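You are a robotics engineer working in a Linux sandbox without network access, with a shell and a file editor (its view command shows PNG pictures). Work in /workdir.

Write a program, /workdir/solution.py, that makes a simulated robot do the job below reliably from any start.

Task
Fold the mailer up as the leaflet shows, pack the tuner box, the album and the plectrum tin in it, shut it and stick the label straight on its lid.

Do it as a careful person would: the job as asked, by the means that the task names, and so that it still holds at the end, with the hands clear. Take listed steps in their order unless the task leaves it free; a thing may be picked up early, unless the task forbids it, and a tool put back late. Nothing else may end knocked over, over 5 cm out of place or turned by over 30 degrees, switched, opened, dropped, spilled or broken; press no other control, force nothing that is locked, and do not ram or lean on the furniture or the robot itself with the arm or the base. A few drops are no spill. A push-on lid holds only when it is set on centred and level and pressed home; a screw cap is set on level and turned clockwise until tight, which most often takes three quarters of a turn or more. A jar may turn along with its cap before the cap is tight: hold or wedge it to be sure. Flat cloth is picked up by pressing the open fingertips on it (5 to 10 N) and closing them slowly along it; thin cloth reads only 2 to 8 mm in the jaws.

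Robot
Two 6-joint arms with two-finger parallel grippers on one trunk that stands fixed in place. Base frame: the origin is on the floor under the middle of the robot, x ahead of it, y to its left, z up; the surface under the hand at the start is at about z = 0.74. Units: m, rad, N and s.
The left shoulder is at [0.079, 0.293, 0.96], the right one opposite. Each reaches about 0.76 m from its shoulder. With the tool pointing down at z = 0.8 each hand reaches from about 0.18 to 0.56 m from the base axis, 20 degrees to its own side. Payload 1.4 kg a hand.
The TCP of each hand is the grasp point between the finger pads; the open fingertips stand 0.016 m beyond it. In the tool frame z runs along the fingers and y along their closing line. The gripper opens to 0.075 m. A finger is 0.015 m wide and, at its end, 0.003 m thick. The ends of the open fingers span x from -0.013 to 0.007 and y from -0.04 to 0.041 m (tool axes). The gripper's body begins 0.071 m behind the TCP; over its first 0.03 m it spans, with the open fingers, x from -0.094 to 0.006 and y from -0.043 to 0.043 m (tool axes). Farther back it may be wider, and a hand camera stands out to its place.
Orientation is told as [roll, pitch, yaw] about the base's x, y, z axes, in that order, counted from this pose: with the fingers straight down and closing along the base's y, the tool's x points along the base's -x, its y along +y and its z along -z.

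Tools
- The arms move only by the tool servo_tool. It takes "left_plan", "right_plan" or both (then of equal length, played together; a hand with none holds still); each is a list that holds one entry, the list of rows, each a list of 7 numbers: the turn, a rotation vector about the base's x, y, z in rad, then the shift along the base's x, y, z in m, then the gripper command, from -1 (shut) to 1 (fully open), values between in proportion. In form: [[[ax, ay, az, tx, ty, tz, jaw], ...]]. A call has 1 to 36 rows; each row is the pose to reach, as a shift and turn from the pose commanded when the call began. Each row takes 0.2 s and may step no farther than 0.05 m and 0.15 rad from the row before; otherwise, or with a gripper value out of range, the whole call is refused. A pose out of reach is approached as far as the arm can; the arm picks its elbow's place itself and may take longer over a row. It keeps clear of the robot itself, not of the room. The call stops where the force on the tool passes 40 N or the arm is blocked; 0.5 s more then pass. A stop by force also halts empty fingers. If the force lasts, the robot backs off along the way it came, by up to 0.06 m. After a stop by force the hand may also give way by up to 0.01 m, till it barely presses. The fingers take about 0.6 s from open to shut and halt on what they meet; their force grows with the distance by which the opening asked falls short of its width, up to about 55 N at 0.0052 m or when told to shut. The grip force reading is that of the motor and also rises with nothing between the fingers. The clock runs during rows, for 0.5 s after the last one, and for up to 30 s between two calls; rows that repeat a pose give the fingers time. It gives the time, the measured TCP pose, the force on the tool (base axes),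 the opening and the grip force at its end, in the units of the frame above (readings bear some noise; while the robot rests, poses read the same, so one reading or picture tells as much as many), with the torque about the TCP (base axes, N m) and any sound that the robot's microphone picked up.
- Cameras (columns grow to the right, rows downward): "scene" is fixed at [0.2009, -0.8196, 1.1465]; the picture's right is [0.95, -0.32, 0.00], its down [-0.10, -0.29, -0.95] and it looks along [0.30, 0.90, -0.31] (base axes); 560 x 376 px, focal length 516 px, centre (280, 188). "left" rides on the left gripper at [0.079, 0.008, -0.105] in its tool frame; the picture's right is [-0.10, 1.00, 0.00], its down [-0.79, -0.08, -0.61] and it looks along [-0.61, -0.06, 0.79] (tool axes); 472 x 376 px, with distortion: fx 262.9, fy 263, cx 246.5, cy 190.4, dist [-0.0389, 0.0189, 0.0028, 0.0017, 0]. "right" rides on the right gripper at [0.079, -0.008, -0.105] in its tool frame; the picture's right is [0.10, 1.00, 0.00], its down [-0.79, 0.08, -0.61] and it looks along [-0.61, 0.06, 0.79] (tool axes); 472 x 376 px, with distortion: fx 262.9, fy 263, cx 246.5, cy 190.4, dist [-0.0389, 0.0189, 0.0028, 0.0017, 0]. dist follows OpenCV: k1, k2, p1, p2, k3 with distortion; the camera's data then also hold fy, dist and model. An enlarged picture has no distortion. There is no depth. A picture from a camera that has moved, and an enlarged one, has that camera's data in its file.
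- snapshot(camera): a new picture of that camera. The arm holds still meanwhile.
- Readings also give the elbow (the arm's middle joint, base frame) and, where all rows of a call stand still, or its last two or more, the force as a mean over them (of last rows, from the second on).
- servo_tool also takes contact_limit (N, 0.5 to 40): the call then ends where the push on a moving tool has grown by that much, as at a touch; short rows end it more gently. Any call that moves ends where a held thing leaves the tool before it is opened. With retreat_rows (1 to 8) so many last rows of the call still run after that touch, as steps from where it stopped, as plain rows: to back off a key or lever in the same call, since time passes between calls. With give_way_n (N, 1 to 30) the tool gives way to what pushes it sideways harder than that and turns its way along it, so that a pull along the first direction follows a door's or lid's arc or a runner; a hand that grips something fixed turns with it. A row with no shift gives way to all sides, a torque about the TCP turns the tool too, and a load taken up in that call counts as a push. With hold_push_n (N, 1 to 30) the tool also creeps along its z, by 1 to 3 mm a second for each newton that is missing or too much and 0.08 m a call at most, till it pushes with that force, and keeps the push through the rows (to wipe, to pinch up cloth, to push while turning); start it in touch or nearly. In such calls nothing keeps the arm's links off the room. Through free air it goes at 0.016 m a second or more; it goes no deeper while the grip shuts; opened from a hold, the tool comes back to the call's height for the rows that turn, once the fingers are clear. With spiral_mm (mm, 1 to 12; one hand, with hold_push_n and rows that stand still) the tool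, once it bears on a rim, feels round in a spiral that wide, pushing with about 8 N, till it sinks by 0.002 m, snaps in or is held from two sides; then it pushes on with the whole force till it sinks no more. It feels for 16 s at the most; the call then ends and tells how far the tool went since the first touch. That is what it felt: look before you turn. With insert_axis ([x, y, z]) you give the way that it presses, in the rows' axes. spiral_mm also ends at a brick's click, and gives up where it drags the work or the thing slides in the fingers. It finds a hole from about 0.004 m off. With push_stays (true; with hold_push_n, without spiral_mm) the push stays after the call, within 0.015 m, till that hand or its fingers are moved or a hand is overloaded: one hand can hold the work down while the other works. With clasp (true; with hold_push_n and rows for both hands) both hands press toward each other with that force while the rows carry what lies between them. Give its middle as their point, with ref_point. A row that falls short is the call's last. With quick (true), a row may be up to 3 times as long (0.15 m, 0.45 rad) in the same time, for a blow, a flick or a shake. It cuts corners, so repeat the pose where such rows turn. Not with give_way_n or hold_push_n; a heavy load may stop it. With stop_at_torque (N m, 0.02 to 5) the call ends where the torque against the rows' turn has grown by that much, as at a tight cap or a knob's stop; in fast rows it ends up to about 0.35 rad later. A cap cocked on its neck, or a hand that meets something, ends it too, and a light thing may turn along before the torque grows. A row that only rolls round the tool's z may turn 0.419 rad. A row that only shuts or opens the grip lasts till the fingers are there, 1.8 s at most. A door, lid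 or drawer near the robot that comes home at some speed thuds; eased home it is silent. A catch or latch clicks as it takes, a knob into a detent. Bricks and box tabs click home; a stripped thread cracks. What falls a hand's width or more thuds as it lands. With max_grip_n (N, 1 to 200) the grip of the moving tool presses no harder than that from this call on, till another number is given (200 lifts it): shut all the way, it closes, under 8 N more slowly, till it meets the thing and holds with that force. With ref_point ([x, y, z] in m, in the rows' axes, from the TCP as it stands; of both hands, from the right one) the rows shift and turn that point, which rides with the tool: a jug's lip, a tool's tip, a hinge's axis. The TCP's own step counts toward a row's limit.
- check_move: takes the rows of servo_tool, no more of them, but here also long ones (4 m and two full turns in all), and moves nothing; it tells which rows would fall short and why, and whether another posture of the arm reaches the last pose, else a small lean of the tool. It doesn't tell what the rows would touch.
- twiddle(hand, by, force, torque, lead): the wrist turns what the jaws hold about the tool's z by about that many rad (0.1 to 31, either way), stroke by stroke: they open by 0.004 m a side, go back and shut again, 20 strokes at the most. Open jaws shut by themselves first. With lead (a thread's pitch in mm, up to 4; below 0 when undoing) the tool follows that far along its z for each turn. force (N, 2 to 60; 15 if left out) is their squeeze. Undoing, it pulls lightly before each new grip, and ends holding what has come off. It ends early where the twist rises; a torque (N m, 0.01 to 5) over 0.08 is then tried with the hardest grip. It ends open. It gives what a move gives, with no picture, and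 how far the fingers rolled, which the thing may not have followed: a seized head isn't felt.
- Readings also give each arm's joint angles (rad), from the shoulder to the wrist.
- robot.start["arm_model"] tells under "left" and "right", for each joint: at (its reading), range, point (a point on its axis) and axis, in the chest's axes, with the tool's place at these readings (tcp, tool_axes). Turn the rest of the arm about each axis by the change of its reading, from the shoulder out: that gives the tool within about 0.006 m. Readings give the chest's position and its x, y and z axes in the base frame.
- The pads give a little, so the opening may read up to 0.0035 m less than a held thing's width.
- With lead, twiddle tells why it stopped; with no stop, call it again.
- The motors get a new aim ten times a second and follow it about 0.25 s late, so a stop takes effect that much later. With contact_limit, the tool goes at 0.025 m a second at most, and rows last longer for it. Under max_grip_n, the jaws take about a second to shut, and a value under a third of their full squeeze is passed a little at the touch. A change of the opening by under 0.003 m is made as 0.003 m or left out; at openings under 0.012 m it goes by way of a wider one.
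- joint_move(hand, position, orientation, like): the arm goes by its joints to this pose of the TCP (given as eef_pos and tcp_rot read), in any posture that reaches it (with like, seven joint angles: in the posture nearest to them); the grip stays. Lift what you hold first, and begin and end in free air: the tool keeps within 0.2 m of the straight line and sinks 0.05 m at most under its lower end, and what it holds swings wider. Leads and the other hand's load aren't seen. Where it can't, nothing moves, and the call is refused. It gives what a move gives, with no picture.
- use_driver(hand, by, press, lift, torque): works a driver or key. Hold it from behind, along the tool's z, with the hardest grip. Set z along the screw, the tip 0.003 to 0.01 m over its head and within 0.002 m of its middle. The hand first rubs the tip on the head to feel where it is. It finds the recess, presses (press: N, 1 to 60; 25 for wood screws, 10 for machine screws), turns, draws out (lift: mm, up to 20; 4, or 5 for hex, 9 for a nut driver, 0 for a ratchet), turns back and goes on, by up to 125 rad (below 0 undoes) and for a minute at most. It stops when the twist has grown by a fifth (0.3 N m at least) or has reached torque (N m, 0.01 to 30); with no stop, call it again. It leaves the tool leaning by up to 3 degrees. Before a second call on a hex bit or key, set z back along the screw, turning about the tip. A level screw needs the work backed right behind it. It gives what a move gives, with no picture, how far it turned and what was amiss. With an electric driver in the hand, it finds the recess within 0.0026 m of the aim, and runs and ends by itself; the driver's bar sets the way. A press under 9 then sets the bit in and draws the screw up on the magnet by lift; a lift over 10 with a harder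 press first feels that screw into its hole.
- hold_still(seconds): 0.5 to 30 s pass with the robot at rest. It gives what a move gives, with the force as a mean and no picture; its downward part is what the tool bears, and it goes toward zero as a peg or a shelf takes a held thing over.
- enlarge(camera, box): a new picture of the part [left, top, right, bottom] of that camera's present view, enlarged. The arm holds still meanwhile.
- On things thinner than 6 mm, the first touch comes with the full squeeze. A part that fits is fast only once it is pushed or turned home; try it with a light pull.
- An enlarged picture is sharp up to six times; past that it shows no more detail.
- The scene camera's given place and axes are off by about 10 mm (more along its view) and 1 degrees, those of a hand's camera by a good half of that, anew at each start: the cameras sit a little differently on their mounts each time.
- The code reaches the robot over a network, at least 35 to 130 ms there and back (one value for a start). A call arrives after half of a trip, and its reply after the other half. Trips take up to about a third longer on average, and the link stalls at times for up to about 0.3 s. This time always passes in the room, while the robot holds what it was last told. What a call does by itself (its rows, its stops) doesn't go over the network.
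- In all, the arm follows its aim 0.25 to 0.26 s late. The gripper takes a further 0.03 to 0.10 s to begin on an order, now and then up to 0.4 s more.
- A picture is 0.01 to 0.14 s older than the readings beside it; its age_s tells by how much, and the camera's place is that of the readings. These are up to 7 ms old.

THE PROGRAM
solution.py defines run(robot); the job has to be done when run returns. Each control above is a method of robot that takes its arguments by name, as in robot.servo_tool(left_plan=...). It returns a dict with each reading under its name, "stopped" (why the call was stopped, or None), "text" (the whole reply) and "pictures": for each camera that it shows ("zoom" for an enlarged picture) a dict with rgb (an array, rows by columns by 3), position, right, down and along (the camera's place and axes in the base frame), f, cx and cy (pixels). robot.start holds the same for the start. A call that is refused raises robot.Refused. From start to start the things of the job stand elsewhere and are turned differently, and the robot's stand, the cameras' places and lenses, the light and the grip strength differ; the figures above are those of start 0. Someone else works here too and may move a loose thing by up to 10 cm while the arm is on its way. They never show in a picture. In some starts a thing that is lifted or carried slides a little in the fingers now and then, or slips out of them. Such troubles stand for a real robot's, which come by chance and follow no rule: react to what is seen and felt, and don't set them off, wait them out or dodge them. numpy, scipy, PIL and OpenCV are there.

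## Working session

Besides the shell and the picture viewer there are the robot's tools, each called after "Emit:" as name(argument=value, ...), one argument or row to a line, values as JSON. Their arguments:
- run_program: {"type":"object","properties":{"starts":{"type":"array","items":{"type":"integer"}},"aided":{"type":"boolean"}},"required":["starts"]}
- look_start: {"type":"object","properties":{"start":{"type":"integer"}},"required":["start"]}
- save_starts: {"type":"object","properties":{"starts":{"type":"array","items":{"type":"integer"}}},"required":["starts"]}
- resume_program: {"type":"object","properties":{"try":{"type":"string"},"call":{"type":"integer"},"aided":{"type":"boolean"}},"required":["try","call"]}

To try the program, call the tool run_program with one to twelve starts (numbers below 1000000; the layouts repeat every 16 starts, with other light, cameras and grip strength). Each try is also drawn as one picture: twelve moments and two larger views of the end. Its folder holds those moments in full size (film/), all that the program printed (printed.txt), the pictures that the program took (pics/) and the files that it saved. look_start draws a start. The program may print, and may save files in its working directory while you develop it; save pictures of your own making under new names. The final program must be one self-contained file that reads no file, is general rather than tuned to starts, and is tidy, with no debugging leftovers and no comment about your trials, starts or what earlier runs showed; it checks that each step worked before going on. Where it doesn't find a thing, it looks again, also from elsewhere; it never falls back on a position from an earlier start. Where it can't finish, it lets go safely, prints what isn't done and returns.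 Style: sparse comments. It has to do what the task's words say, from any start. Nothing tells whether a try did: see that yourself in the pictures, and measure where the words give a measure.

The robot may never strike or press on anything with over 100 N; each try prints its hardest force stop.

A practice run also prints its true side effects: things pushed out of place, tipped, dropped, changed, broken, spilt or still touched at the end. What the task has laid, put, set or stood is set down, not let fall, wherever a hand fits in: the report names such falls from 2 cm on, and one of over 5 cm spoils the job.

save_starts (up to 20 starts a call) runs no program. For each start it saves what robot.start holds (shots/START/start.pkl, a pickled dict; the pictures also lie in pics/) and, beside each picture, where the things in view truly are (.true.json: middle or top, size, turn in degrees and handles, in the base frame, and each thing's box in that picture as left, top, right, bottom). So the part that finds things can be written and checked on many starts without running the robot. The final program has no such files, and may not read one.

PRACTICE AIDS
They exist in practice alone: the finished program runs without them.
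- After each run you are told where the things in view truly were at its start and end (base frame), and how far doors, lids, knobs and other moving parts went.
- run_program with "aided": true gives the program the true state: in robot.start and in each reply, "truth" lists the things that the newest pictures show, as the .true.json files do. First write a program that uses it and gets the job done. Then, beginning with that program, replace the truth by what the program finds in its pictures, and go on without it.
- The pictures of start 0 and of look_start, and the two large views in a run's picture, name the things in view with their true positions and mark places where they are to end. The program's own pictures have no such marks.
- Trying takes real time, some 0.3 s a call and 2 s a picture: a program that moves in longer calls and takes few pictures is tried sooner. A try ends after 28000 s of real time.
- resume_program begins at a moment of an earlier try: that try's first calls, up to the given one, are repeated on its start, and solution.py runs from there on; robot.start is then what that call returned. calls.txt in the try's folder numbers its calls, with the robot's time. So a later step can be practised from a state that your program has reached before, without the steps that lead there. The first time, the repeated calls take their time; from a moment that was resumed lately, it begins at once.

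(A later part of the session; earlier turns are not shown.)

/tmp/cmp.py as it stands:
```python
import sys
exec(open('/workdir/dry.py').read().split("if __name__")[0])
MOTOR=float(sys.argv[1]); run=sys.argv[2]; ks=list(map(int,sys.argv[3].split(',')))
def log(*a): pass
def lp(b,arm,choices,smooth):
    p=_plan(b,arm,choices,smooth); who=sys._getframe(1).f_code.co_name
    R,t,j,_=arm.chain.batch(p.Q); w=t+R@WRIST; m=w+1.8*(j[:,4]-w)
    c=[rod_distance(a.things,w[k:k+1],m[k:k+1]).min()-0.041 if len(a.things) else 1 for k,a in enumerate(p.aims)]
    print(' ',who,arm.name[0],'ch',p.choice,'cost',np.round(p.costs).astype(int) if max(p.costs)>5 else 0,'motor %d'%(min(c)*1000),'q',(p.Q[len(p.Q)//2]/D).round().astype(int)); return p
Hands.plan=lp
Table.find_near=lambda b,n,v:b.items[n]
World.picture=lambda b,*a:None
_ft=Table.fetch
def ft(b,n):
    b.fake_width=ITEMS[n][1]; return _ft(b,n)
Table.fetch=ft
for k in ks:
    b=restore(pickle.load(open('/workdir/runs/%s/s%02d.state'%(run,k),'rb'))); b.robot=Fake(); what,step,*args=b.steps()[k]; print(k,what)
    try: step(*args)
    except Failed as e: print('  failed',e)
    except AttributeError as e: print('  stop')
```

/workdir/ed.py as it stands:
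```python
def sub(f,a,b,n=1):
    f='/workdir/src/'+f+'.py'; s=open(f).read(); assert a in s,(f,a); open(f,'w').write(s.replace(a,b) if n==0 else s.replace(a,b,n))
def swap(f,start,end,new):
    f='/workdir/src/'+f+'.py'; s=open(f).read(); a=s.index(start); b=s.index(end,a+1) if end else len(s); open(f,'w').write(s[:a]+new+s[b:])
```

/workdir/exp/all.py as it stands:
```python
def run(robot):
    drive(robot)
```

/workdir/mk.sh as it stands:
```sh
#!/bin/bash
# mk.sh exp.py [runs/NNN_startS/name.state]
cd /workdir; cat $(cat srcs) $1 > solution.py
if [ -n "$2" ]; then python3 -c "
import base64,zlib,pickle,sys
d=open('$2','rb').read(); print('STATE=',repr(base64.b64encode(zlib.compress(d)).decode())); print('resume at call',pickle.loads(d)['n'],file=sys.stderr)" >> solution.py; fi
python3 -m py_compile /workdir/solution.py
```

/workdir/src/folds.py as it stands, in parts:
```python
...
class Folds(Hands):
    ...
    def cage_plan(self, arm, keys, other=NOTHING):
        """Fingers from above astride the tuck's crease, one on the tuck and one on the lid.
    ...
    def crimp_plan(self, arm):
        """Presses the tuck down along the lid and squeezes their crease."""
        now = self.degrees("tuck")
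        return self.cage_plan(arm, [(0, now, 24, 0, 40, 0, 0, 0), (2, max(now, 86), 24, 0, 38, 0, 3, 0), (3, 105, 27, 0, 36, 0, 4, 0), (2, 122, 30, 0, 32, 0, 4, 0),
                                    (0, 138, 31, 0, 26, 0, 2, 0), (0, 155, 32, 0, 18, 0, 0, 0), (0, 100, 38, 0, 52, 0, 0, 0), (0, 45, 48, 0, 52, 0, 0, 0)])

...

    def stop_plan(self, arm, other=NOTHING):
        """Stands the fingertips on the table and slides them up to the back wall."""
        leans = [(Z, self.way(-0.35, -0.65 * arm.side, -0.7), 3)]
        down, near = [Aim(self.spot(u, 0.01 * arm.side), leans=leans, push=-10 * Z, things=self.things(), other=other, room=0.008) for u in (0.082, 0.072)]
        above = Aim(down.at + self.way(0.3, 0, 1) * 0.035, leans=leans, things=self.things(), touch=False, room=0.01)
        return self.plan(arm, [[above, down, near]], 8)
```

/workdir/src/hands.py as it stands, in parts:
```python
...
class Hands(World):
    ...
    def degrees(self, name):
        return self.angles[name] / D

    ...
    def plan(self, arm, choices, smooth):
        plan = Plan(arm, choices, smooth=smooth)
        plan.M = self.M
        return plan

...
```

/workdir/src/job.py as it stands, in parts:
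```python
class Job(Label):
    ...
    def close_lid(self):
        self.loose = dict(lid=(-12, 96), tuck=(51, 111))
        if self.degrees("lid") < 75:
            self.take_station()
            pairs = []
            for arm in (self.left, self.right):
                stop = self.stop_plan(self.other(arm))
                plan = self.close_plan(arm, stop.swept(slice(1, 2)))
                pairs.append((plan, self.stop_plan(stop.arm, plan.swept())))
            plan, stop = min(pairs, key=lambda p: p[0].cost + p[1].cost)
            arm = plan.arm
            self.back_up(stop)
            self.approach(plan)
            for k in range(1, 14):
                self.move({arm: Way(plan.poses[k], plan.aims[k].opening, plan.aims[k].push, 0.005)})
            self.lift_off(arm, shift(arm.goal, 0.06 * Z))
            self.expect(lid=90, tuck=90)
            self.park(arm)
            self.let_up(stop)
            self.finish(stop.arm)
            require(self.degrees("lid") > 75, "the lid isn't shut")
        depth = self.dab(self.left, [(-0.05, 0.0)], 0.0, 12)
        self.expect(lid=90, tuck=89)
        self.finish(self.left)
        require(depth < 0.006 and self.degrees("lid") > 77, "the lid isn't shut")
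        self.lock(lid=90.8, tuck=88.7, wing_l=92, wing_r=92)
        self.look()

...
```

```bash
cd /workdir && cat src/world.py src/main.py
```

```text
class Failed(Exception):
    """A step could not be done."""


def require(condition, trouble):
    if not condition:
        raise Failed(trouble)


STAND = np.array(slab(-0.12, 0.15, -0.42, 0.42, 0.835) + slab(-0.12, 0.15, -0.42, 0.42, 0.895))


class World(Body):
    """The robot with its cameras and what it knows of the mailer."""

    def __init__(self, robot):
        super().__init__(robot)
        self.M = None  # the mailer's floor on the table
        self.angles = dict.fromkeys(PANELS, 0.0)
        self.locked = set()  # the hinges that can no longer move
        self.loose = {}  # the ranges of the hinges that the present step may move
        self.scene_fix = np.zeros(6)
        self.lenses = {c: self.view_of(c, pic) for c, pic in robot.start["pictures"].items()}

    def picture(self, camera, box=None):
        r = self.robot.snapshot(camera=camera) if box is None else self.robot.enlarge(camera=camera, box=box)
        return self.view_of(camera, next(iter(r["pictures"].values())))

    def view_of(self, camera, pic):
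        view = View(pic)
        view.arm = self.arms.get(camera)
        view.nominal = view.T
        if view.arm:
            view.on_hand, view.width = inv(view.arm.reported) @ view.T, view.arm.width
            view.q = view.arm.q - view.arm.zero
        self.place_view(view)
        return view

    def place_view(self, view):
        arm = view.arm
        view.T = arm.chain.fk(view.q + arm.zero) @ nudge(view.on_hand, arm.mount) if arm else nudge(view.nominal, self.scene_fix)
        view.blocked[:] = 0
        for a in self.arms.values():
            hand, links = a.solids()
            block(view, hand[:-2] if a is arm else hand + links, 5)
        if not arm:
            block(view, [STAND])

    def zoom(self, camera, points, margin=0.02):
        """An enlarged picture that takes in these points; None if the camera faces elsewhere."""
        full, arm = self.lenses[camera], self.arms.get(camera)
        Q = app(inv(arm.at @ nudge(full.on_hand, arm.mount) if arm else nudge(full.nominal, self.scene_fix)), np.array(points))
        px = full.project(Q)
        shown = (Q[:, 2] > 0.03) & np.all((px > 0) & (px < full.size), 1)
        if shown.mean() < 0.25:
            return None
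        px = px[shown]
        half = np.ptp(px, axis=0) / 2 + margin / Q[shown, 2].mean() * full.f[0]
        half = min(max(np.max(half / full.size), 0.085), 0.5) * full.size
        mid = np.clip((px.max(0) + px.min(0)) / 2, half, full.size - half)
        return self.picture(camera, None if half[0] > 0.45 * full.size[0] else [int(v) for v in (*(mid - half), *(mid + half))])

    def views(self, points, margin=0.03):
        return [v for v in (self.zoom(c, points, margin) for c in self.lenses) if v]

    def look(self, step=0.008, **ranges):
        """Brings the mailer's place and angles up to date; ranges are those of the hinges that may have moved."""
        reach = [self.corners(**{n: r[k] * D for n, r in ranges.items()}) for k in (0, 1)]
        fit = Fit(self.views(np.vstack(reach + [self.corners()])), self.M, self.angles, self.locked).run(ranges, step)
        if fit.share < 0.5:
            wide = Fit([self.picture(c) for c in self.lenses], self.M, self.angles, self.locked)
            wide.search_round()
            fit = max(fit, wide.run(ranges), key=lambda f: f.share)
        self.M, self.angles = fit.M, fit.angles
        return fit

    def corners(self, **angles):
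        return np.vstack([app(T, P) for T, P in zip(frames(self.M, {**self.angles, **angles}), OUTLINES)])

    def calibrate(self, sights):
        """Joint zero errors of both arms and the blank's place, from hand pictures of the flat blank."""
        M0 = self.M

        def unpack(x):
            return nudge(M0, [x[0], x[1], x[2], 0, 0, x[3]]), {self.left: x[4:10], self.right: x[10:16]}

        weights = []
        for view, C, cov in sights:
            tip = app(inv(C) @ inv(view.on_hand), [0, 0, -0.1])
            G = np.block([[np.eye(3), np.cross(np.eye(3), tip)], [np.zeros((3, 3)), np.eye(3)]])
            noise = G @ np.diag([0.0008] * 3 + [0.003] * 3) ** 2 @ G.T
            weights.append(np.linalg.cholesky(np.linalg.inv(cov + noise)).T)
        scale = np.r_[0.05, 0.05, 0.001, 0.2, [0.025] * 12, [0.004] * 6]

        def mount(arm, x):
            turned = x[16:19] if arm is self.left else x[19:22]
            m = arm.mount + np.r_[0, 0, 0, turned]
            m[:3] -= np.cross(turned, [0, 0, 0.13])
            return m

        def res(x):
            M, zero = unpack(x)
            e = []
            for (view, C, _), W in zip(sights, weights):
                T = view.arm.chain.fk(view.q + zero[view.arm]) @ nudge(view.on_hand, mount(view.arm, x))
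                E = inv(C) @ inv(T) @ M
                e.append(W @ np.r_[E[:3, 3], logr(E[:3, :3])])
            return np.r_[np.concatenate(e), x / scale]
        r = least_squares(res, np.zeros(22), loss="soft_l1", x_scale=scale)
        self.M, zero = unpack(r.x)
        return zero, {a: mount(a, r.x) for a in zero}

    def survey(self):
        """Finds the blank and calibrates the arms and cameras on it."""
        L, R = self.left, self.right
        self.move({a: Way(self.home(a), 0.075) for a in (L, R)})
        sights, views = [], {L: [], R: []}
        for a in (R, L):
            self.move({a: Way(tool([-0.25, -0.25 * a.side, -1], [-1, 0.35 * a.side, 0], [0.35, 0.04 * a.side, 0.93]))})
            views[a].append(self.picture(a.name))
            view = views[a][0]
            a.mount = fit_mount(views[a])
            self.place_view(view)
            C, cov, share = fit_view(view, inv(view.T) @ find_blank(view), {})
            if share > 0.4:
                sights.append((view, C, cov))
            self.move({a: Way(self.home(a))})
        require(sights, "the blank was not found")
        M = sights[0][0].T @ sights[0][1]
        self.M = pose(rv(Z * np.arctan2(M[1, 0], M[0, 0])), [*M[:2, 3], TABLE])
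        for a in (R, L):
            s = a.side
            for z, x, p in (([0.1, -0.2, -1], [-1, 0.1, 0], [0.03, 0.10, 0.10]), ([0.3, -0.3, -1], [-0.1, 1, 0], [0.0, -0.03, 0.10]),
                            ([0.5, -0.6, -1], [0.4, 1, 0], [0.1, 0.02, 0.13]), ([0, -0.7, -1], [-1, 0.2, 0], [0.06, 0.03, 0.10]),
                            ([-0.1, 0.1, -1], [-0.5, -1, 0], [0.0, 0.16, 0.11])):
                flip = [1, s, 1]
                place = app(self.M, np.multiply(p, flip))
                place[:2] = max(place[0], 0.33), s * max(s * place[1], -0.05)
                T = tool(np.multiply(z, flip), np.multiply(x, flip), place)
                if a.chain.ik(T, margin=0.08)[1] > 1e-3:
                    continue
                self.move({a: Way(T)})
                view = self.picture(a.name)
                views[a].append(view)
                C, cov, share = fit_view(view, inv(view.T) @ self.M, {})
                if share < 0.5:
                    C, cov, share = fit_view(view, inv(view.T) @ find_blank(view), {})
                if share > 0.45:
                    sights.append((view, C, cov))
            self.move({a: Way(self.home(a))})
            a.mount = fit_mount(views[a])
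        zero, mount = self.calibrate(sights)
        for a in (L, R):
            a.zero, a.mount = zero[a], mount[a]
            a.read(self.reply)
            a.rest()
        self.calibrate_scene()

    def calibrate_scene(self):
        view = self.zoom("scene", self.corners(), 0.04)
        best = (0, None)
        for C0 in (inv(view.T) @ self.M, inv(view.T) @ find_blank(view)):
            C, _, share = fit_view(view, C0, {}, sigma=(0.03, 0.03))
            best = max(best, (share, C), key=lambda b: b[0])
        if best[0] > 0.3:
            E = inv(view.nominal) @ self.M @ inv(best[1])
            self.scene_fix = np.r_[E[:3, 3], logr(E[:3, :3])]

    def home(self, a):
        return tool([0, 0, -1], [-1, 0.3 * a.side, 0], [0.33, 0.27 * a.side, 0.95])


def run(robot):
    job = Job(robot)
    steps = job.steps()
    for k, (_, step, *args) in enumerate(steps):
        trouble = job.attempt(step, *args)
        if trouble:
            job.peeled = False
            job.attempt(job.let_go)
            print("Stopped because %s. Not done: %s." % (trouble, ", ".join(s[0] for s in steps[k:])))
            return
    print("The mailer is packed, shut and labelled.")
```

```bash
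cd /workdir && python3 - <<'E'
from ed import *
swap('folds','''        now = self.degrees("tuck")
        return self.cage_plan(arm, [
''','    def stop_plan','''        lid, tuck = self.degrees("lid"), self.degrees("tuck")
        keys = [(13, 90, 20, 0, 34, 0, 4.5, 0), (25, 90, 21, 0, 32, 0, 3.5, 0), (38, 92, 26, 17, 0, 0, 3, 0), (47, 104, 34, 32, 0, 0, 3, 0.5),
                (54, 114, 41, 44, 0, 0, 3, 1), (61, 116, 42, 50, 0, 0, 3, 1.5), (69, 112, 32, 50, 0, 0, 3, 1.5), (76, 105, 20, 50, 0, 0, 3, 1.5),
                (78, 100, 0, 50, 70, 12, 3, 0.5), (85, 95, 0, 50, 70, 8, 4, 0.5), (92, 88, 0, 50, 70, 5, 8, 0)]
        start = [(lid, tuck, 20, 0, 36, 0, 0, 0), (lid + 3, tuck + 3, 20, 0, 36, 0, 3, 0)]
        return self.cage_plan(arm, start + [key for key in keys if key[0] > lid + 6], other)

''')
sub('job','for k in range(1, 14):','for k in range(1, len(plan.Q)):')
E
python3 /tmp/cmp.py 1.8 078_start5 13 | tail; ./mk.sh exp/all.py
```

```text
13 fold the tuck flap
  steady_plan r ch 1 cost 0 motor 59 q [ 50  29 113  26  81 -34]
  tuck_plan l ch 0 cost [0 0 0 0 0 0 0 2 6 0 0] motor 88 q [ 11  18 146 -59  20 -83]
  steady_plan r ch 1 cost 0 motor 54 q [ 47  26 117  25  80 -38]
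  tuck_plan l ch 0 cost [0 0 0 0 0 0 0 2 6 0 0] motor 88 q [ 11  18 146 -59  20 -83]
```

Emit:
run_program(
  starts=[33,36,38,39,41,42,46,47],
  aided=true,
)

```text
start 33: the program ran to its end; ended at 1694 s after 772 calls; force stops 0; side effects: none; picture: runs/084_start33/film.png
truly, at the start (base frame, m): mailer middle [0.339, -0.125, 0.741], turned -73.0 degrees; tuner box middle [0.286, 0.179, 0.749], turned -4.0 degrees; mailer inside top [0.343, -0.124, 0.743], turned -73.0 degrees; album middle [0.552, 0.269, 0.748], turned 117.0 degrees; plectrum tin middle [0.441, 0.218, 0.748], turned -142.0 degrees; label middle [0.551, -0.38, 0.815], turned -62.0 degrees; mailer left inner wall middle [0.28, 0.076, 0.741], turned to 0.0 degrees (shut 90.0, open 0.0); mailer left wall top middle [0.29, 0.043, 0.741], turned to 0.0 degrees (shut 90.0, open 0.0); mailer left outer wall middle [0.3, 0.009, 0.741], turned to 0.0 degrees (shut 90.0, open 0.0); mailer left back ear middle [0.394, 0.032, 0.741], turned to 0.0 degrees (shut 90.0, open 0.0); mailer front wall middle [0.246, -0.153, 0.741], turned to 0.0 degrees (shut 90.0, open 0.0); mailer left front ear middle [0.208, -0.023, 0.741], turned to -0.0 degrees (shut 90.0, open 0.0); mailer left lid wing middle [0.493, 0.046, 0.741], turned to 0.0 degrees (shut 90.0, open 0.0); mailer right front ear middle [0.285, -0.282, 0.741], turned to -0.0 degrees (shut 90.0, open 0.0); mailer right outer wall middle [0.379, -0.259, 0.741], turned to 0.0 degrees (shut 90.0, open 0.0); mailer back wall middle [0.433, -0.097, 0.741], turned to -0.0 degrees (shut 90.0, open 0.0)
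truly, at the end (base frame, m): label middle [0.365, -0.023, 0.804], turned -97.0 degrees; mailer left wall top middle [0.378, 0.102, 0.805], turned to 81.8 degrees (shut 90.0, open 0.0); mailer right wall top middle [0.351, -0.106, 0.805], turned to 80.3 degrees (shut 90.0, open 0.0); mailer left lid wing middle [0.376, 0.093, 0.779], turned to 92.8 degrees (shut 90.0, open 0.0); mailer right lid wing middle [0.351, -0.097, 0.779], turned to 92.0 degrees (shut 90.0, open 0.0); mailer left outer wall middle [0.378, 0.106, 0.773], turned to 89.6 degrees (shut 90.0, open 0.0); mailer right outer wall middle [0.35, -0.11, 0.773], turned to 89.6 degrees (shut 90.0, open 0.0); mailer left inner wall middle [0.377, 0.099, 0.774], turned to 97.4 degrees (shut 90.0, open 0.0); mailer right inner wall middle [0.351, -0.103, 0.775], turned to 99.0 degrees (shut 90.0, open 0.0); mailer lid middle [0.364, -0.002, 0.802], turned to 90.9 degrees (shut 90.0, open 0.0); mailer front wall middle [0.298, 0.007, 0.773], turned to 89.2 degrees (shut 90.0, open 0.0); mailer tuck flap middle [0.301, 0.006, 0.772], turned to 88.7 degrees (shut 90.0, open 0.0)
truly, parts that move: mailer left inner wall turns from 90 (shut) to 0 (open) degrees: 0 at the start, -0.1 to 107.5 on the way, 97.4 at the end; mailer left wall top turns from 90 (shut) to 0 (open) degrees: 0 at the start, 0 to 98.8 on the way, 81.8 at the end; mailer left outer wall turns from 90 (shut) to 0 (open) degrees: 0 at the start, 0 to 90.4 on the way, 89.6 at the end; mailer left back ear turns from 90 (shut) to 0 (open) degrees: 0 at the start, -27.2 to 156.4 on the way, 89.6 at the end; mailer front wall turns from 90 (shut) to 0 (open) degrees: 0 at the start, 0 to 146.4 on the way, 89.2 at the end; mailer left front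 ear turns from 90 (shut) to 0 (open) degrees: -0 at the start, -23.9 to 138.2 on the way, 89.6 at the end; mailer left lid wing turns from 90 (shut) to 0 (open) degrees: 0 at the start, -2.8 to 163.5 on the way, 92.8 at the end; mailer right front ear turns from 90 (shut) to 0 (open) degrees: -0 at the start, -23.9 to 149.2 on the way, 89.6 at the end
DONE 20

start 36: the program ran to its end; ended at 1985 s after 934 calls; force stops 0; side effects: none; picture: runs/084_start36/film.png
truly, at the start (base frame, m): mailer middle [0.417, 0.002, 0.741], turned -85.0 degrees; tuner box middle [0.536, 0.285, 0.749], turned -3.0 degrees; mailer inside top [0.421, 0.002, 0.743], turned -85.0 degrees; album middle [0.648, 0.322, 0.748], turned 68.0 degrees; plectrum tin middle [0.404, 0.314, 0.748], turned 26.0 degrees; label middle [0.591, -0.22, 0.815], turned -90.0 degrees; mailer front wall middle [0.32, -0.007, 0.741], turned to 0.0 degrees (shut 90.0, open 0.0); mailer right front ear middle [0.332, -0.141, 0.741], turned to -0.0 degrees (shut 90.0, open 0.0); mailer right outer wall middle [0.429, -0.138, 0.741], turned to 0.0 degrees (shut 90.0, open 0.0); mailer left inner wall middle [0.4, 0.21, 0.741], turned to 0.0 degrees (shut 90.0, open 0.0); mailer right wall top middle [0.432, -0.173, 0.741], turned to 0.0 degrees (shut 90.0, open 0.0); mailer left wall top middle [0.403, 0.176, 0.741], turned to 0.0 degrees (shut 90.0, open 0.0); mailer left front ear middle [0.309, 0.128, 0.741], turned to -0.0 degrees (shut 90.0, open 0.0); mailer left outer wall middle [0.405, 0.141, 0.741], turned to 0.0 degrees (shut 90.0, open 0.0); mailer right inner wall middle [0.434, -0.207, 0.741], turned to 0.0 degrees (shut 90.0, open 0.0); mailer back wall middle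 [0.515, 0.01, 0.741], turned to -0.0 degrees (shut 90.0, open 0.0)
truly, at the end (base frame, m): mailer middle [0.373, 0.018, 0.741], turned -93.0 degrees; tuner box middle [0.371, -0.027, 0.752], turned -92.0 degrees; mailer inside top [0.377, 0.017, 0.743], turned -93.0 degrees; album middle [0.369, -0.011, 0.769], turned -90.0 degrees; plectrum tin middle [0.375, 0.064, 0.751], turned -94.0 degrees; label middle [0.591, -0.22, 0.815], turned -90.0 degrees; mailer tuck flap middle [0.409, 0.016, 0.941], turned to 74.9 degrees (shut 90.0, open 0.0); mailer right lid wing middle [0.422, -0.104, 0.871], turned to 23.8 degrees (shut 90.0, open 0.0); mailer left lid wing middle [0.419, 0.111, 0.871], turned to 92.4 degrees (shut 90.0, open 0.0); mailer left wall top middle [0.379, 0.123, 0.805], turned to 81.0 degrees (shut 90.0, open 0.0); mailer right wall top middle [0.368, -0.087, 0.805], turned to 89.4 degrees (shut 90.0, open 0.0); mailer lid middle [0.437, 0.014, 0.869], turned to 0.5 degrees (shut 90.0, open 0.0); mailer left front ear middle [0.342, 0.125, 0.772], turned to 89.6 degrees (shut 90.0, open 0.0); mailer left outer wall middle [0.379, 0.126, 0.773], turned to 89.6 degrees (shut 90.0, open 0.0); mailer left inner wall middle [0.378, 0.119, 0.775], turned to 98.3 degrees (shut 90.0, open 0.0); mailer right front ear middle [0.331, -0.085, 0.772], turned to 89.6 degrees (shut 90.0, open 0.0)
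truly, parts that move: mailer front wall turns from 90 (shut) to 0 (open) degrees: 0 at the start, -0.1 to 142.8 on the way, 89.1 at the end; mailer right front ear turns from 90 (shut) to 0 (open) degrees: -0 at the start, -13.8 to 151.9 on the way, 89.6 at the end; mailer right outer wall turns from 90 (shut) to 0 (open) degrees: 0 at the start, 0 to 90.4 on the way, 89.6 at the end; mailer left inner wall turns from 90 (shut) to 0 (open) degrees: 0 at the start, 0 to 109.3 on the way, 98.3 at the end; mailer right wall top turns from 90 (shut) to 0 (open) degrees: 0 at the start, 0 to 98.2 on the way, 89.4 at the end; mailer left wall top turns from 90 (shut) to 0 (open) degrees: 0 at the start, 0 to 98.1 on the way, 81 at the end; mailer left front ear turns from 90 (shut) to 0 (open) degrees: -0 at the start, -13.8 to 139.9 on the way, 89.6 at the end; mailer left outer wall turns from 90 (shut) to 0 (open) degrees: 0 at the start, 0 to 90.4 on the way, 89.6 at the end
STOPPED at 16 fold the right wing a wing of the lid doesn't stay folded

start 38: the program ran to its end; ended at 1688 s after 756 calls; force stops 1, the hardest at 40 N; side effects: none; picture: runs/084_start38/film.png
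truly, at the start (base frame, m): mailer middle [0.333, -0.123, 0.741], turned -93.0 degrees; tuner box middle [0.37, 0.202, 0.749], turned 116.0 degrees; mailer inside top [0.337, -0.123, 0.743], turned -93.0 degrees; album middle [0.613, 0.132, 0.748], turned 165.0 degrees; plectrum tin middle [0.275, 0.187, 0.748], turned -89.0 degrees; label middle [0.505, -0.37, 0.815], turned -95.0 degrees; mailer right outer wall middle [0.324, -0.263, 0.741], turned to 0.0 degrees (shut 90.0, open 0.0); mailer right wall top middle [0.322, -0.297, 0.741], turned to 0.0 degrees (shut 90.0, open 0.0); mailer right back ear middle [0.421, -0.263, 0.741], turned to 0.0 degrees (shut 90.0, open 0.0); mailer right front ear middle [0.228, -0.252, 0.741], turned to -0.0 degrees (shut 90.0, open 0.0); mailer back wall middle [0.431, -0.129, 0.741], turned to -0.0 degrees (shut 90.0, open 0.0); mailer right inner wall middle [0.32, -0.332, 0.741], turned to 0.0 degrees (shut 90.0, open 0.0); mailer front wall middle [0.235, -0.117, 0.741], turned to 0.0 degrees (shut 90.0, open 0.0); mailer right lid wing middle [0.521, -0.255, 0.741], turned to 0.0 degrees (shut 90.0, open 0.0); mailer lid middle [0.527, -0.134, 0.741], turned to -0.0 degrees (shut 90.0, open 0.0); mailer left outer wall middle [0.341, 0.017, 0.741], turned to 0.0 degrees (shut 90.0, open 0.0)
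truly, at the end (base frame, m): label middle [0.344, -0.014, 0.804], turned -90.0 degrees; mailer left wall top middle [0.343, 0.114, 0.805], turned to 81.6 degrees (shut 90.0, open 0.0); mailer right wall top middle [0.342, -0.096, 0.805], turned to 80.4 degrees (shut 90.0, open 0.0); mailer left lid wing middle [0.343, 0.105, 0.779], turned to 92.1 degrees (shut 90.0, open 0.0); mailer left outer wall middle [0.343, 0.117, 0.773], turned to 89.6 degrees (shut 90.0, open 0.0); mailer left inner wall middle [0.343, 0.11, 0.774], turned to 97.7 degrees (shut 90.0, open 0.0); mailer right front ear middle [0.305, -0.096, 0.772], turned to 89.6 degrees (shut 90.0, open 0.0); mailer right lid wing middle [0.342, -0.087, 0.779], turned to 92.8 degrees (shut 90.0, open 0.0); mailer right outer wall middle [0.342, -0.1, 0.773], turned to 89.6 degrees (shut 90.0, open 0.0); mailer right inner wall middle [0.342, -0.093, 0.775], turned to 98.9 degrees (shut 90.0, open 0.0); mailer lid middle [0.343, 0.009, 0.802], turned to 90.9 degrees (shut 90.0, open 0.0); mailer front wall middle [0.276, 0.009, 0.773], turned to 89.2 degrees (shut 90.0, open 0.0); mailer tuck flap middle [0.279, 0.009, 0.772], turned to 88.8 degrees (shut 90.0, open 0.0)
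truly, parts that move: mailer right outer wall turns from 90 (shut) to 0 (open) degrees: 0 at the start, -0.1 to 90.4 on the way, 89.6 at the end; mailer right wall top turns from 90 (shut) to 0 (open) degrees: 0 at the start, 0 to 98.2 on the way, 80.4 at the end; mailer right back ear turns from 90 (shut) to 0 (open) degrees: 0 at the start, -13.4 to 155.6 on the way, 89.6 at the end; mailer right front ear turns from 90 (shut) to 0 (open) degrees: -0 at the start, -21.9 to 150 on the way, 89.6 at the end; mailer back wall turns from 90 (shut) to 0 (open) degrees: -0 at the start, -0.1 to 147.7 on the way, 91.2 at the end; mailer right inner wall turns from 90 (shut) to 0 (open) degrees: 0 at the start, -0.1 to 109.3 on the way, 98.9 at the end; mailer front wall turns from 90 (shut) to 0 (open) degrees: 0 at the start, 0 to 145.7 on the way, 89.2 at the end; mailer right lid wing turns from 90 (shut) to 0 (open) degrees: 0 at the start, 0 to 161.7 on the way, 92.8 at the end
DONE 20

start 39: the program ran to its end; ended at 1282 s after 552 calls; force stops 7, the hardest at 49 N; side effects: ml box front is still touched; ml box left front ear is still touched; ml box left inner is still touched; picture: runs/084_start39/film.png
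truly, at the start (base frame, m): mailer middle [0.357, -0.152, 0.741], turned -107.0 degrees; tuner box middle [0.413, 0.193, 0.749], turned -82.0 degrees; mailer inside top [0.361, -0.154, 0.743], turned -107.0 degrees; album middle [0.608, 0.075, 0.748], turned 138.0 degrees; plectrum tin middle [0.297, 0.194, 0.748], turned 51.0 degrees; label middle [0.445, -0.439, 0.815], turned -88.0 degrees; mailer right outer wall middle [0.315, -0.286, 0.741], turned to 0.0 degrees (shut 90.0, open 0.0); mailer right wall top middle [0.305, -0.319, 0.741], turned to 0.0 degrees (shut 90.0, open 0.0); mailer right front ear middle [0.224, -0.253, 0.741], turned to -0.0 degrees (shut 90.0, open 0.0); mailer right inner wall middle [0.295, -0.352, 0.741], turned to 0.0 degrees (shut 90.0, open 0.0); mailer right back ear middle [0.409, -0.31, 0.741], turned to 0.0 degrees (shut 90.0, open 0.0); mailer front wall middle [0.263, -0.123, 0.741], turned to 0.0 degrees (shut 90.0, open 0.0); mailer back wall middle [0.451, -0.182, 0.741], turned to -0.0 degrees (shut 90.0, open 0.0); mailer right lid wing middle [0.508, -0.326, 0.741], turned to 0.0 degrees (shut 90.0, open 0.0); label feeder middle [0.471, -0.438, 0.777], turned -88.0 degrees; mailer lid middle [0.543, -0.21, 0.741], turned to -0.0 degrees (shut 90.0, open 0.0)
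truly, at the end (base frame, m): mailer middle [0.365, 0.021, 0.742], turned -92.0 degrees; tuner box middle [0.407, 0.402, 0.749], turned 17.0 degrees; mailer inside top [0.369, 0.021, 0.743], turned -92.0 degrees; album middle [0.52, 0.407, 0.748], turned -165.0 degrees; plectrum tin middle [0.29, 0.396, 0.748], turned -132.0 degrees; label middle [0.445, -0.439, 0.815], turned -88.0 degrees; mailer left front ear middle [0.333, 0.128, 0.772], turned to 89.8 degrees (shut 90.0, open 0.0); mailer left inner wall middle [0.371, 0.162, 0.757], turned to 115.0 degrees (shut 90.0, open 0.0); mailer left outer wall middle [0.371, 0.16, 0.75], turned to 14.9 degrees (shut 90.0, open 0.0); mailer front wall middle [0.299, 0.024, 0.773], turned to 90.3 degrees (shut 90.0, open 0.0); mailer left back ear middle [0.408, 0.125, 0.774], turned to 88.6 degrees (shut 90.0, open 0.0); mailer right front ear middle [0.324, -0.087, 0.772], turned to 80.7 degrees (shut 90.0, open 0.0); mailer left wall top middle [0.372, 0.191, 0.761], turned to 63.2 degrees (shut 90.0, open 0.0); mailer right back ear middle [0.4, -0.084, 0.774], turned to 91.6 degrees (shut 90.0, open 0.0); mailer right outer wall middle [0.36, -0.118, 0.742], turned to 0.8 degrees (shut 90.0, open 0.0); mailer back wall middle [0.434, 0.019, 0.773], turned to 85.6 degrees (shut 90.0, open 0.0)
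truly, parts that move: mailer right outer wall turns from 90 (shut) to 0 (open) degrees: 0 at the start, -0.1 to 4.2 on the way, 0.8 at the end; mailer right wall top turns from 90 (shut) to 0 (open) degrees: 0 at the start, 0 to 0.7 on the way, 0.3 at the end; mailer right front ear turns from 90 (shut) to 0 (open) degrees: -0 at the start, -21 to 151.8 on the way, 80.7 at the end; mailer right inner wall turns from 90 (shut) to 0 (open) degrees: 0 at the start, 0 to 0.5 on the way, 0.2 at the end; mailer right back ear turns from 90 (shut) to 0 (open) degrees: 0 at the start, -13.4 to 159.1 on the way, 91.6 at the end; mailer front wall turns from 90 (shut) to 0 (open) degrees: 0 at the start, 0 to 145.3 on the way, 90.3 at the end; mailer back wall turns from 90 (shut) to 0 (open) degrees: -0 at the start, -0 to 148 on the way, 85.6 at the end; mailer right lid wing turns from 90 (shut) to 0 (open) degrees: 0 at the start, 0 to 0.9 on the way, 0.6 at the end
STOPPED at 8 lock the left side a side wall was missed

start 41: the program ran to its end; ended at 1668 s after 788 calls; force stops 0; side effects: none; picture: runs/084_start41/film.png
truly, at the start (base frame, m): mailer middle [0.433, 0.034, 0.741], turned -107.0 degrees; tuner box middle [0.352, 0.353, 0.749], turned 142.0 degrees; mailer inside top [0.437, 0.033, 0.743], turned -107.0 degrees; album middle [0.554, 0.331, 0.748], turned -171.0 degrees; plectrum tin middle [0.625, 0.25, 0.748], turned 67.0 degrees; label middle [0.531, -0.246, 0.815], turned -84.0 degrees; mailer right front ear middle [0.302, -0.067, 0.741], turned to -0.0 degrees (shut 90.0, open 0.0); mailer left front ear middle [0.38, 0.191, 0.741], turned to 0.0 degrees (shut 90.0, open 0.0); mailer right outer wall middle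 [0.393, -0.1, 0.742], turned to 0.0 degrees (shut 90.0, open 0.0); mailer front wall middle [0.34, 0.062, 0.741], turned to 0.0 degrees (shut 90.0, open 0.0); mailer right wall top middle [0.383, -0.133, 0.742], turned to 0.0 degrees (shut 90.0, open 0.0); mailer left inner wall middle [0.494, 0.234, 0.742], turned to 0.0 degrees (shut 90.0, open 0.0); mailer right inner wall middle [0.373, -0.166, 0.742], turned to 0.0 degrees (shut 90.0, open 0.0); mailer left wall top middle [0.484, 0.201, 0.742], turned to 0.0 degrees (shut 90.0, open 0.0); mailer left outer wall middle [0.474, 0.168, 0.742], turned to 0.0 degrees (shut 90.0, open 0.0); mailer right back ear middle [0.487, -0.123, 0.742], turned to 0.0 degrees (shut 90.0, open 0.0)
truly, at the end (base frame, m): label middle [0.36, -0.002, 0.804], turned -93.0 degrees; mailer left wall top middle [0.362, 0.126, 0.805], turned to 79.5 degrees (shut 90.0, open 0.0); mailer right wall top middle [0.354, -0.084, 0.804], turned to 92.5 degrees (shut 90.0, open 0.0); mailer left lid wing middle [0.361, 0.117, 0.779], turned to 92.5 degrees (shut 90.0, open 0.0); mailer left outer wall middle [0.362, 0.13, 0.773], turned to 89.7 degrees (shut 90.0, open 0.0); mailer left inner wall middle [0.362, 0.123, 0.775], turned to 99.8 degrees (shut 90.0, open 0.0); mailer right lid wing middle [0.354, -0.075, 0.779], turned to 92.1 degrees (shut 90.0, open 0.0); mailer right outer wall middle [0.354, -0.087, 0.773], turned to 89.6 degrees (shut 90.0, open 0.0); mailer right inner wall middle [0.355, -0.08, 0.773], turned to 86.8 degrees (shut 90.0, open 0.0); mailer lid middle [0.359, 0.021, 0.802], turned to 90.9 degrees (shut 90.0, open 0.0); mailer front wall middle [0.291, 0.024, 0.773], turned to 89.2 degrees (shut 90.0, open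 0.0); mailer tuck flap middle [0.294, 0.024, 0.772], turned to 88.8 degrees (shut 90.0, open 0.0)
truly, parts that move: mailer right front ear turns from 90 (shut) to 0 (open) degrees: -0 at the start, -16.8 to 151.8 on the way, 89.6 at the end; mailer left front ear turns from 90 (shut) to 0 (open) degrees: 0 at the start, -16.8 to 142.2 on the way, 89.6 at the end; mailer right outer wall turns from 90 (shut) to 0 (open) degrees: 0 at the start, -0.1 to 90.4 on the way, 89.6 at the end; mailer front wall turns from 90 (shut) to 0 (open) degrees: 0 at the start, 0 to 143.7 on the way, 89.2 at the end; mailer right wall top turns from 90 (shut) to 0 (open) degrees: 0 at the start, 0 to 98.3 on the way, 92.5 at the end; mailer left inner wall turns from 90 (shut) to 0 (open) degrees: 0 at the start, 0 to 118.9 on the way, 99.8 at the end; mailer right inner wall turns from 90 (shut) to 0 (open) degrees: 0 at the start, -0.1 to 111 on the way, 86.8 at the end; mailer left wall top turns from 90 (shut) to 0 (open) degrees: 0 at the start, 0 to 98.5 on the way, 79.5 at the end
DONE 20

start 42: the program ran to its end; ended at 1275 s after 570 calls; force stops 10, the hardest at 50 N; side effects: ml box front is still touched; ml box left front ear is still touched; picture: runs/084_start42/film.png
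truly, at the start (base frame, m): mailer middle [0.334, 0.061, 0.741], turned -98.0 degrees; tuner box middle [0.457, 0.365, 0.749], turned 88.0 degrees; mailer inside top [0.338, 0.061, 0.743], turned -98.0 degrees; album middle [0.571, 0.39, 0.748], turned -20.0 degrees; plectrum tin middle [0.321, 0.416, 0.748], turned 74.0 degrees; label middle [0.499, -0.239, 0.815], turned -82.0 degrees; mailer right front ear middle [0.219, -0.058, 0.741], turned to -0.0 degrees (shut 90.0, open 0.0); mailer right outer wall middle [0.314, -0.077, 0.741], turned to 0.0 degrees (shut 90.0, open 0.0); mailer front wall middle [0.237, 0.075, 0.741], turned to 0.0 degrees (shut 90.0, open 0.0); mailer right wall top middle [0.309, -0.112, 0.741], turned to 0.0 degrees (shut 90.0, open 0.0); mailer right inner wall middle [0.304, -0.146, 0.741], turned to 0.0 degrees (shut 90.0, open 0.0); mailer right back ear middle [0.41, -0.086, 0.741], turned to 0.0 degrees (shut 90.0, open 0.0); mailer left inner wall middle [0.364, 0.268, 0.741], turned to 0.0 degrees (shut 90.0, open 0.0); mailer left wall top middle [0.359, 0.234, 0.741], turned to 0.0 degrees (shut 90.0, open 0.0); mailer left front ear middle [0.258, 0.209, 0.741], turned to -0.0 degrees (shut 90.0, open 0.0); mailer back wall middle [0.431, 0.047, 0.741], turned to -0.0 degrees (shut 90.0, open 0.0)
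truly, at the end (base frame, m): mailer middle [0.372, 0.018, 0.742], turned -97.0 degrees; tuner box middle [0.457, 0.365, 0.749], turned 88.0 degrees; mailer inside top [0.376, 0.017, 0.743], turned -97.0 degrees; album middle [0.571, 0.39, 0.748], turned -20.0 degrees; plectrum tin middle [0.321, 0.416, 0.748], turned 74.0 degrees; label middle [0.499, -0.239, 0.815], turned -82.0 degrees; mailer left front ear middle [0.349, 0.125, 0.771], turned to 91.7 degrees (shut 90.0, open 0.0); mailer left outer wall middle [0.389, 0.156, 0.749], turned to 12.8 degrees (shut 90.0, open 0.0); mailer front wall middle [0.306, 0.026, 0.773], turned to 90.6 degrees (shut 90.0, open 0.0); mailer left back ear middle [0.424, 0.118, 0.774], turned to 88.0 degrees (shut 90.0, open 0.0); mailer right front ear middle [0.323, -0.083, 0.771], turned to 87.2 degrees (shut 90.0, open 0.0); mailer left inner wall middle [0.392, 0.177, 0.791], turned to 42.0 degrees (shut 90.0, open 0.0); mailer left wall top middle [0.393, 0.188, 0.759], turned to 57.0 degrees (shut 90.0, open 0.0); mailer right outer wall middle [0.355, -0.121, 0.742], turned to 0.7 degrees (shut 90.0, open 0.0); mailer right back ear middle [0.398, -0.091, 0.774], turned to 89.3 degrees (shut 90.0, open 0.0); mailer left lid wing middle [0.461, 0.128, 0.871], turned to -0.6 degrees (shut 90.0, open 0.0)
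truly, parts that move: mailer right front ear turns from 90 (shut) to 0 (open) degrees: -0 at the start, -28.6 to 152 on the way, 87.2 at the end; mailer right outer wall turns from 90 (shut) to 0 (open) degrees: 0 at the start, 0 to 4.5 on the way, 0.7 at the end; mailer front wall turns from 90 (shut) to 0 (open) degrees: 0 at the start, 0 to 148.4 on the way, 90.6 at the end; mailer right wall top turns from 90 (shut) to 0 (open) degrees: 0 at the start, 0 to 0.7 on the way, 0.3 at the end; mailer right inner wall turns from 90 (shut) to 0 (open) degrees: 0 at the start, 0 to 0.5 on the way, 0.2 at the end; mailer right back ear turns from 90 (shut) to 0 (open) degrees: 0 at the start, -13.4 to 155.2 on the way, 89.3 at the end; mailer left inner wall turns from 90 (shut) to 0 (open) degrees: 0 at the start, 0 to 124.4 on the way, 42 at the end; mailer left wall top turns from 90 (shut) to 0 (open) degrees: 0 at the start, 0 to 113 on the way, 57 at the end
STOPPED at 8 lock the left side a side wall was missed

start 46: the program ran to its end; ended at 1818 s after 861 calls; force stops 0; side effects: none; picture: runs/084_start46/film.png
truly, at the start (base frame, m): mailer middle [0.417, 0.032, 0.741], turned -97.0 degrees; tuner box middle [0.447, 0.366, 0.749], turned 156.0 degrees; mailer inside top [0.421, 0.031, 0.743], turned -97.0 degrees; album middle [0.633, 0.252, 0.748], turned 25.0 degrees; plectrum tin middle [0.334, 0.29, 0.748], turned -149.0 degrees; label middle [0.595, -0.215, 0.815], turned -100.0 degrees; mailer right front ear middle [0.304, -0.09, 0.741], turned to -0.0 degrees (shut 90.0, open 0.0); mailer right outer wall middle [0.399, -0.107, 0.741], turned to 0.0 degrees (shut 90.0, open 0.0); mailer right wall top middle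 [0.394, -0.142, 0.741], turned to 0.0 degrees (shut 90.0, open 0.0); mailer right inner wall middle [0.39, -0.176, 0.741], turned to 0.0 degrees (shut 90.0, open 0.0); mailer left front ear middle [0.338, 0.178, 0.741], turned to -0.0 degrees (shut 90.0, open 0.0); mailer left inner wall middle [0.444, 0.239, 0.741], turned to 0.0 degrees (shut 90.0, open 0.0); mailer left wall top middle [0.439, 0.205, 0.741], turned to 0.0 degrees (shut 90.0, open 0.0); mailer front wall middle [0.32, 0.044, 0.741], turned to 0.0 degrees (shut 90.0, open 0.0); mailer left outer wall middle [0.435, 0.17, 0.741], turned to 0.0 degrees (shut 90.0, open 0.0); mailer right back ear middle [0.495, -0.115, 0.741], turned to 0.0 degrees (shut 90.0, open 0.0)
truly, at the end (base frame, m): label middle [0.349, -0.001, 0.804], turned -92.0 degrees; mailer right wall top middle [0.341, -0.083, 0.805], turned to 81.5 degrees (shut 90.0, open 0.0); mailer left wall top middle [0.351, 0.127, 0.805], turned to 80.7 degrees (shut 90.0, open 0.0); mailer right lid wing middle [0.341, -0.073, 0.779], turned to 93.9 degrees (shut 90.0, open 0.0); mailer right outer wall middle [0.341, -0.086, 0.773], turned to 89.6 degrees (shut 90.0, open 0.0); mailer left lid wing middle [0.35, 0.118, 0.779], turned to 92.5 degrees (shut 90.0, open 0.0); mailer right inner wall middle [0.341, -0.079, 0.774], turned to 97.8 degrees (shut 90.0, open 0.0); mailer left outer wall middle [0.351, 0.131, 0.773], turned to 89.6 degrees (shut 90.0, open 0.0); mailer left inner wall middle [0.351, 0.124, 0.775], turned to 98.6 degrees (shut 90.0, open 0.0); mailer lid middle [0.346, 0.022, 0.802], turned to 90.8 degrees (shut 90.0, open 0.0); mailer front wall middle [0.279, 0.026, 0.773], turned to 89.2 degrees (shut 90.0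, open 0.0); mailer tuck flap middle [0.282, 0.026, 0.772], turned to 88.8 degrees (shut 90.0, open 0.0)
truly, parts that move: mailer right front ear turns from 90 (shut) to 0 (open) degrees: -0 at the start, -19.6 to 154.3 on the way, 89.6 at the end; mailer right outer wall turns from 90 (shut) to 0 (open) degrees: 0 at the start, 0 to 90.4 on the way, 89.6 at the end; mailer right wall top turns from 90 (shut) to 0 (open) degrees: 0 at the start, 0 to 98.4 on the way, 81.5 at the end; mailer right inner wall turns from 90 (shut) to 0 (open) degrees: 0 at the start, 0 to 104.2 on the way, 97.8 at the end; mailer left front ear turns from 90 (shut) to 0 (open) degrees: -0 at the start, -19.6 to 149.9 on the way, 89.6 at the end; mailer left inner wall turns from 90 (shut) to 0 (open) degrees: 0 at the start, 0 to 110.9 on the way, 98.6 at the end; mailer left wall top turns from 90 (shut) to 0 (open) degrees: 0 at the start, 0 to 98.2 on the way, 80.7 at the end; mailer front wall turns from 90 (shut) to 0 (open) degrees: 0 at the start, 0 to 144.8 on the way, 89.2 at the end
DONE 20

start 47: the program ran to its end; ended at 1822 s after 853 calls; force stops 0; side effects: none; picture: runs/084_start47/film.png
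truly, at the start (base frame, m): mailer middle [0.325, -0.094, 0.741], turned -110.0 degrees; tuner box middle [0.369, 0.216, 0.749], turned -56.0 degrees; mailer inside top [0.329, -0.096, 0.743], turned -110.0 degrees; album middle [0.554, 0.086, 0.748], turned -31.0 degrees; plectrum tin middle [0.247, 0.179, 0.748], turned -79.0 degrees; label middle [0.528, -0.445, 0.815], turned -85.0 degrees; mailer right outer wall middle [0.276, -0.225, 0.741], turned to 0.0 degrees (shut 90.0, open 0.0); mailer front wall middle [0.233, -0.06, 0.741], turned to 0.0 degrees (shut 90.0, open 0.0); mailer back wall middle [0.417, -0.128, 0.741], turned to -0.0 degrees (shut 90.0, open 0.0); mailer right wall top middle [0.264, -0.258, 0.741], turned to 0.0 degrees (shut 90.0, open 0.0); mailer right back ear middle [0.368, -0.254, 0.741], turned to 0.0 degrees (shut 90.0, open 0.0); mailer right inner wall middle [0.252, -0.29, 0.741], turned to 0.0 degrees (shut 90.0, open 0.0); mailer left outer wall middle [0.374, 0.037, 0.741], turned to 0.0 degrees (shut 90.0, open 0.0); mailer lid middle [0.507, -0.162, 0.741], turned to -0.0 degrees (shut 90.0, open 0.0); mailer left front ear middle [0.281, 0.066, 0.741], turned to -0.0 degrees (shut 90.0, open 0.0); mailer right lid wing middle [0.467, -0.276, 0.741], turned to 0.0 degrees (shut 90.0, open 0.0)
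truly, at the end (base frame, m): label middle [0.361, -0.003, 0.804], turned -90.0 degrees; mailer left wall top middle [0.359, 0.126, 0.805], turned to 80.6 degrees (shut 90.0, open 0.0); mailer right wall top middle [0.356, -0.085, 0.804], turned to 92.5 degrees (shut 90.0, open 0.0); mailer left lid wing middle [0.359, 0.117, 0.779], turned to 92.6 degrees (shut 90.0, open 0.0); mailer left outer wall middle [0.359, 0.129, 0.773], turned to 89.6 degrees (shut 90.0, open 0.0); mailer left inner wall middle [0.359, 0.122, 0.775], turned to 98.6 degrees (shut 90.0, open 0.0); mailer right lid wing middle [0.356, -0.075, 0.779], turned to 92.0 degrees (shut 90.0, open 0.0); mailer right outer wall middle [0.356, -0.088, 0.773], turned to 89.6 degrees (shut 90.0, open 0.0); mailer right inner wall middle [0.356, -0.081, 0.773], turned to 86.8 degrees (shut 90.0, open 0.0); mailer lid middle [0.358, 0.021, 0.802], turned to 90.9 degrees (shut 90.0, open 0.0); mailer front wall middle [0.291, 0.022, 0.773], turned to 89.2 degrees (shut 90.0, open 0.0); mailer tuck flap middle [0.294, 0.022, 0.772], turned to 88.7 degrees (shut 90.0, open 0.0)
truly, parts that move: mailer right outer wall turns from 90 (shut) to 0 (open) degrees: 0 at the start, 0 to 90.4 on the way, 89.6 at the end; mailer front wall turns from 90 (shut) to 0 (open) degrees: 0 at the start, 0 to 146.5 on the way, 89.2 at the end; mailer back wall turns from 90 (shut) to 0 (open) degrees: -0 at the start, -0 to 147.9 on the way, 91.2 at the end; mailer right wall top turns from 90 (shut) to 0 (open) degrees: 0 at the start, 0 to 98.1 on the way, 92.5 at the end; mailer right back ear turns from 90 (shut) to 0 (open) degrees: 0 at the start, -13.4 to 156.1 on the way, 89.6 at the end; mailer right inner wall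 turns from 90 (shut) to 0 (open) degrees: 0 at the start, 0 to 110 on the way, 86.8 at the end; mailer left outer wall turns from 90 (shut) to 0 (open) degrees: 0 at the start, -0.1 to 90.4 on the way, 89.6 at the end; mailer lid turns from 90 (shut) to 0 (open) degrees: -0 at the start, -12.1 to 90.9 on the way, 90.9 at the end
DONE 20
```

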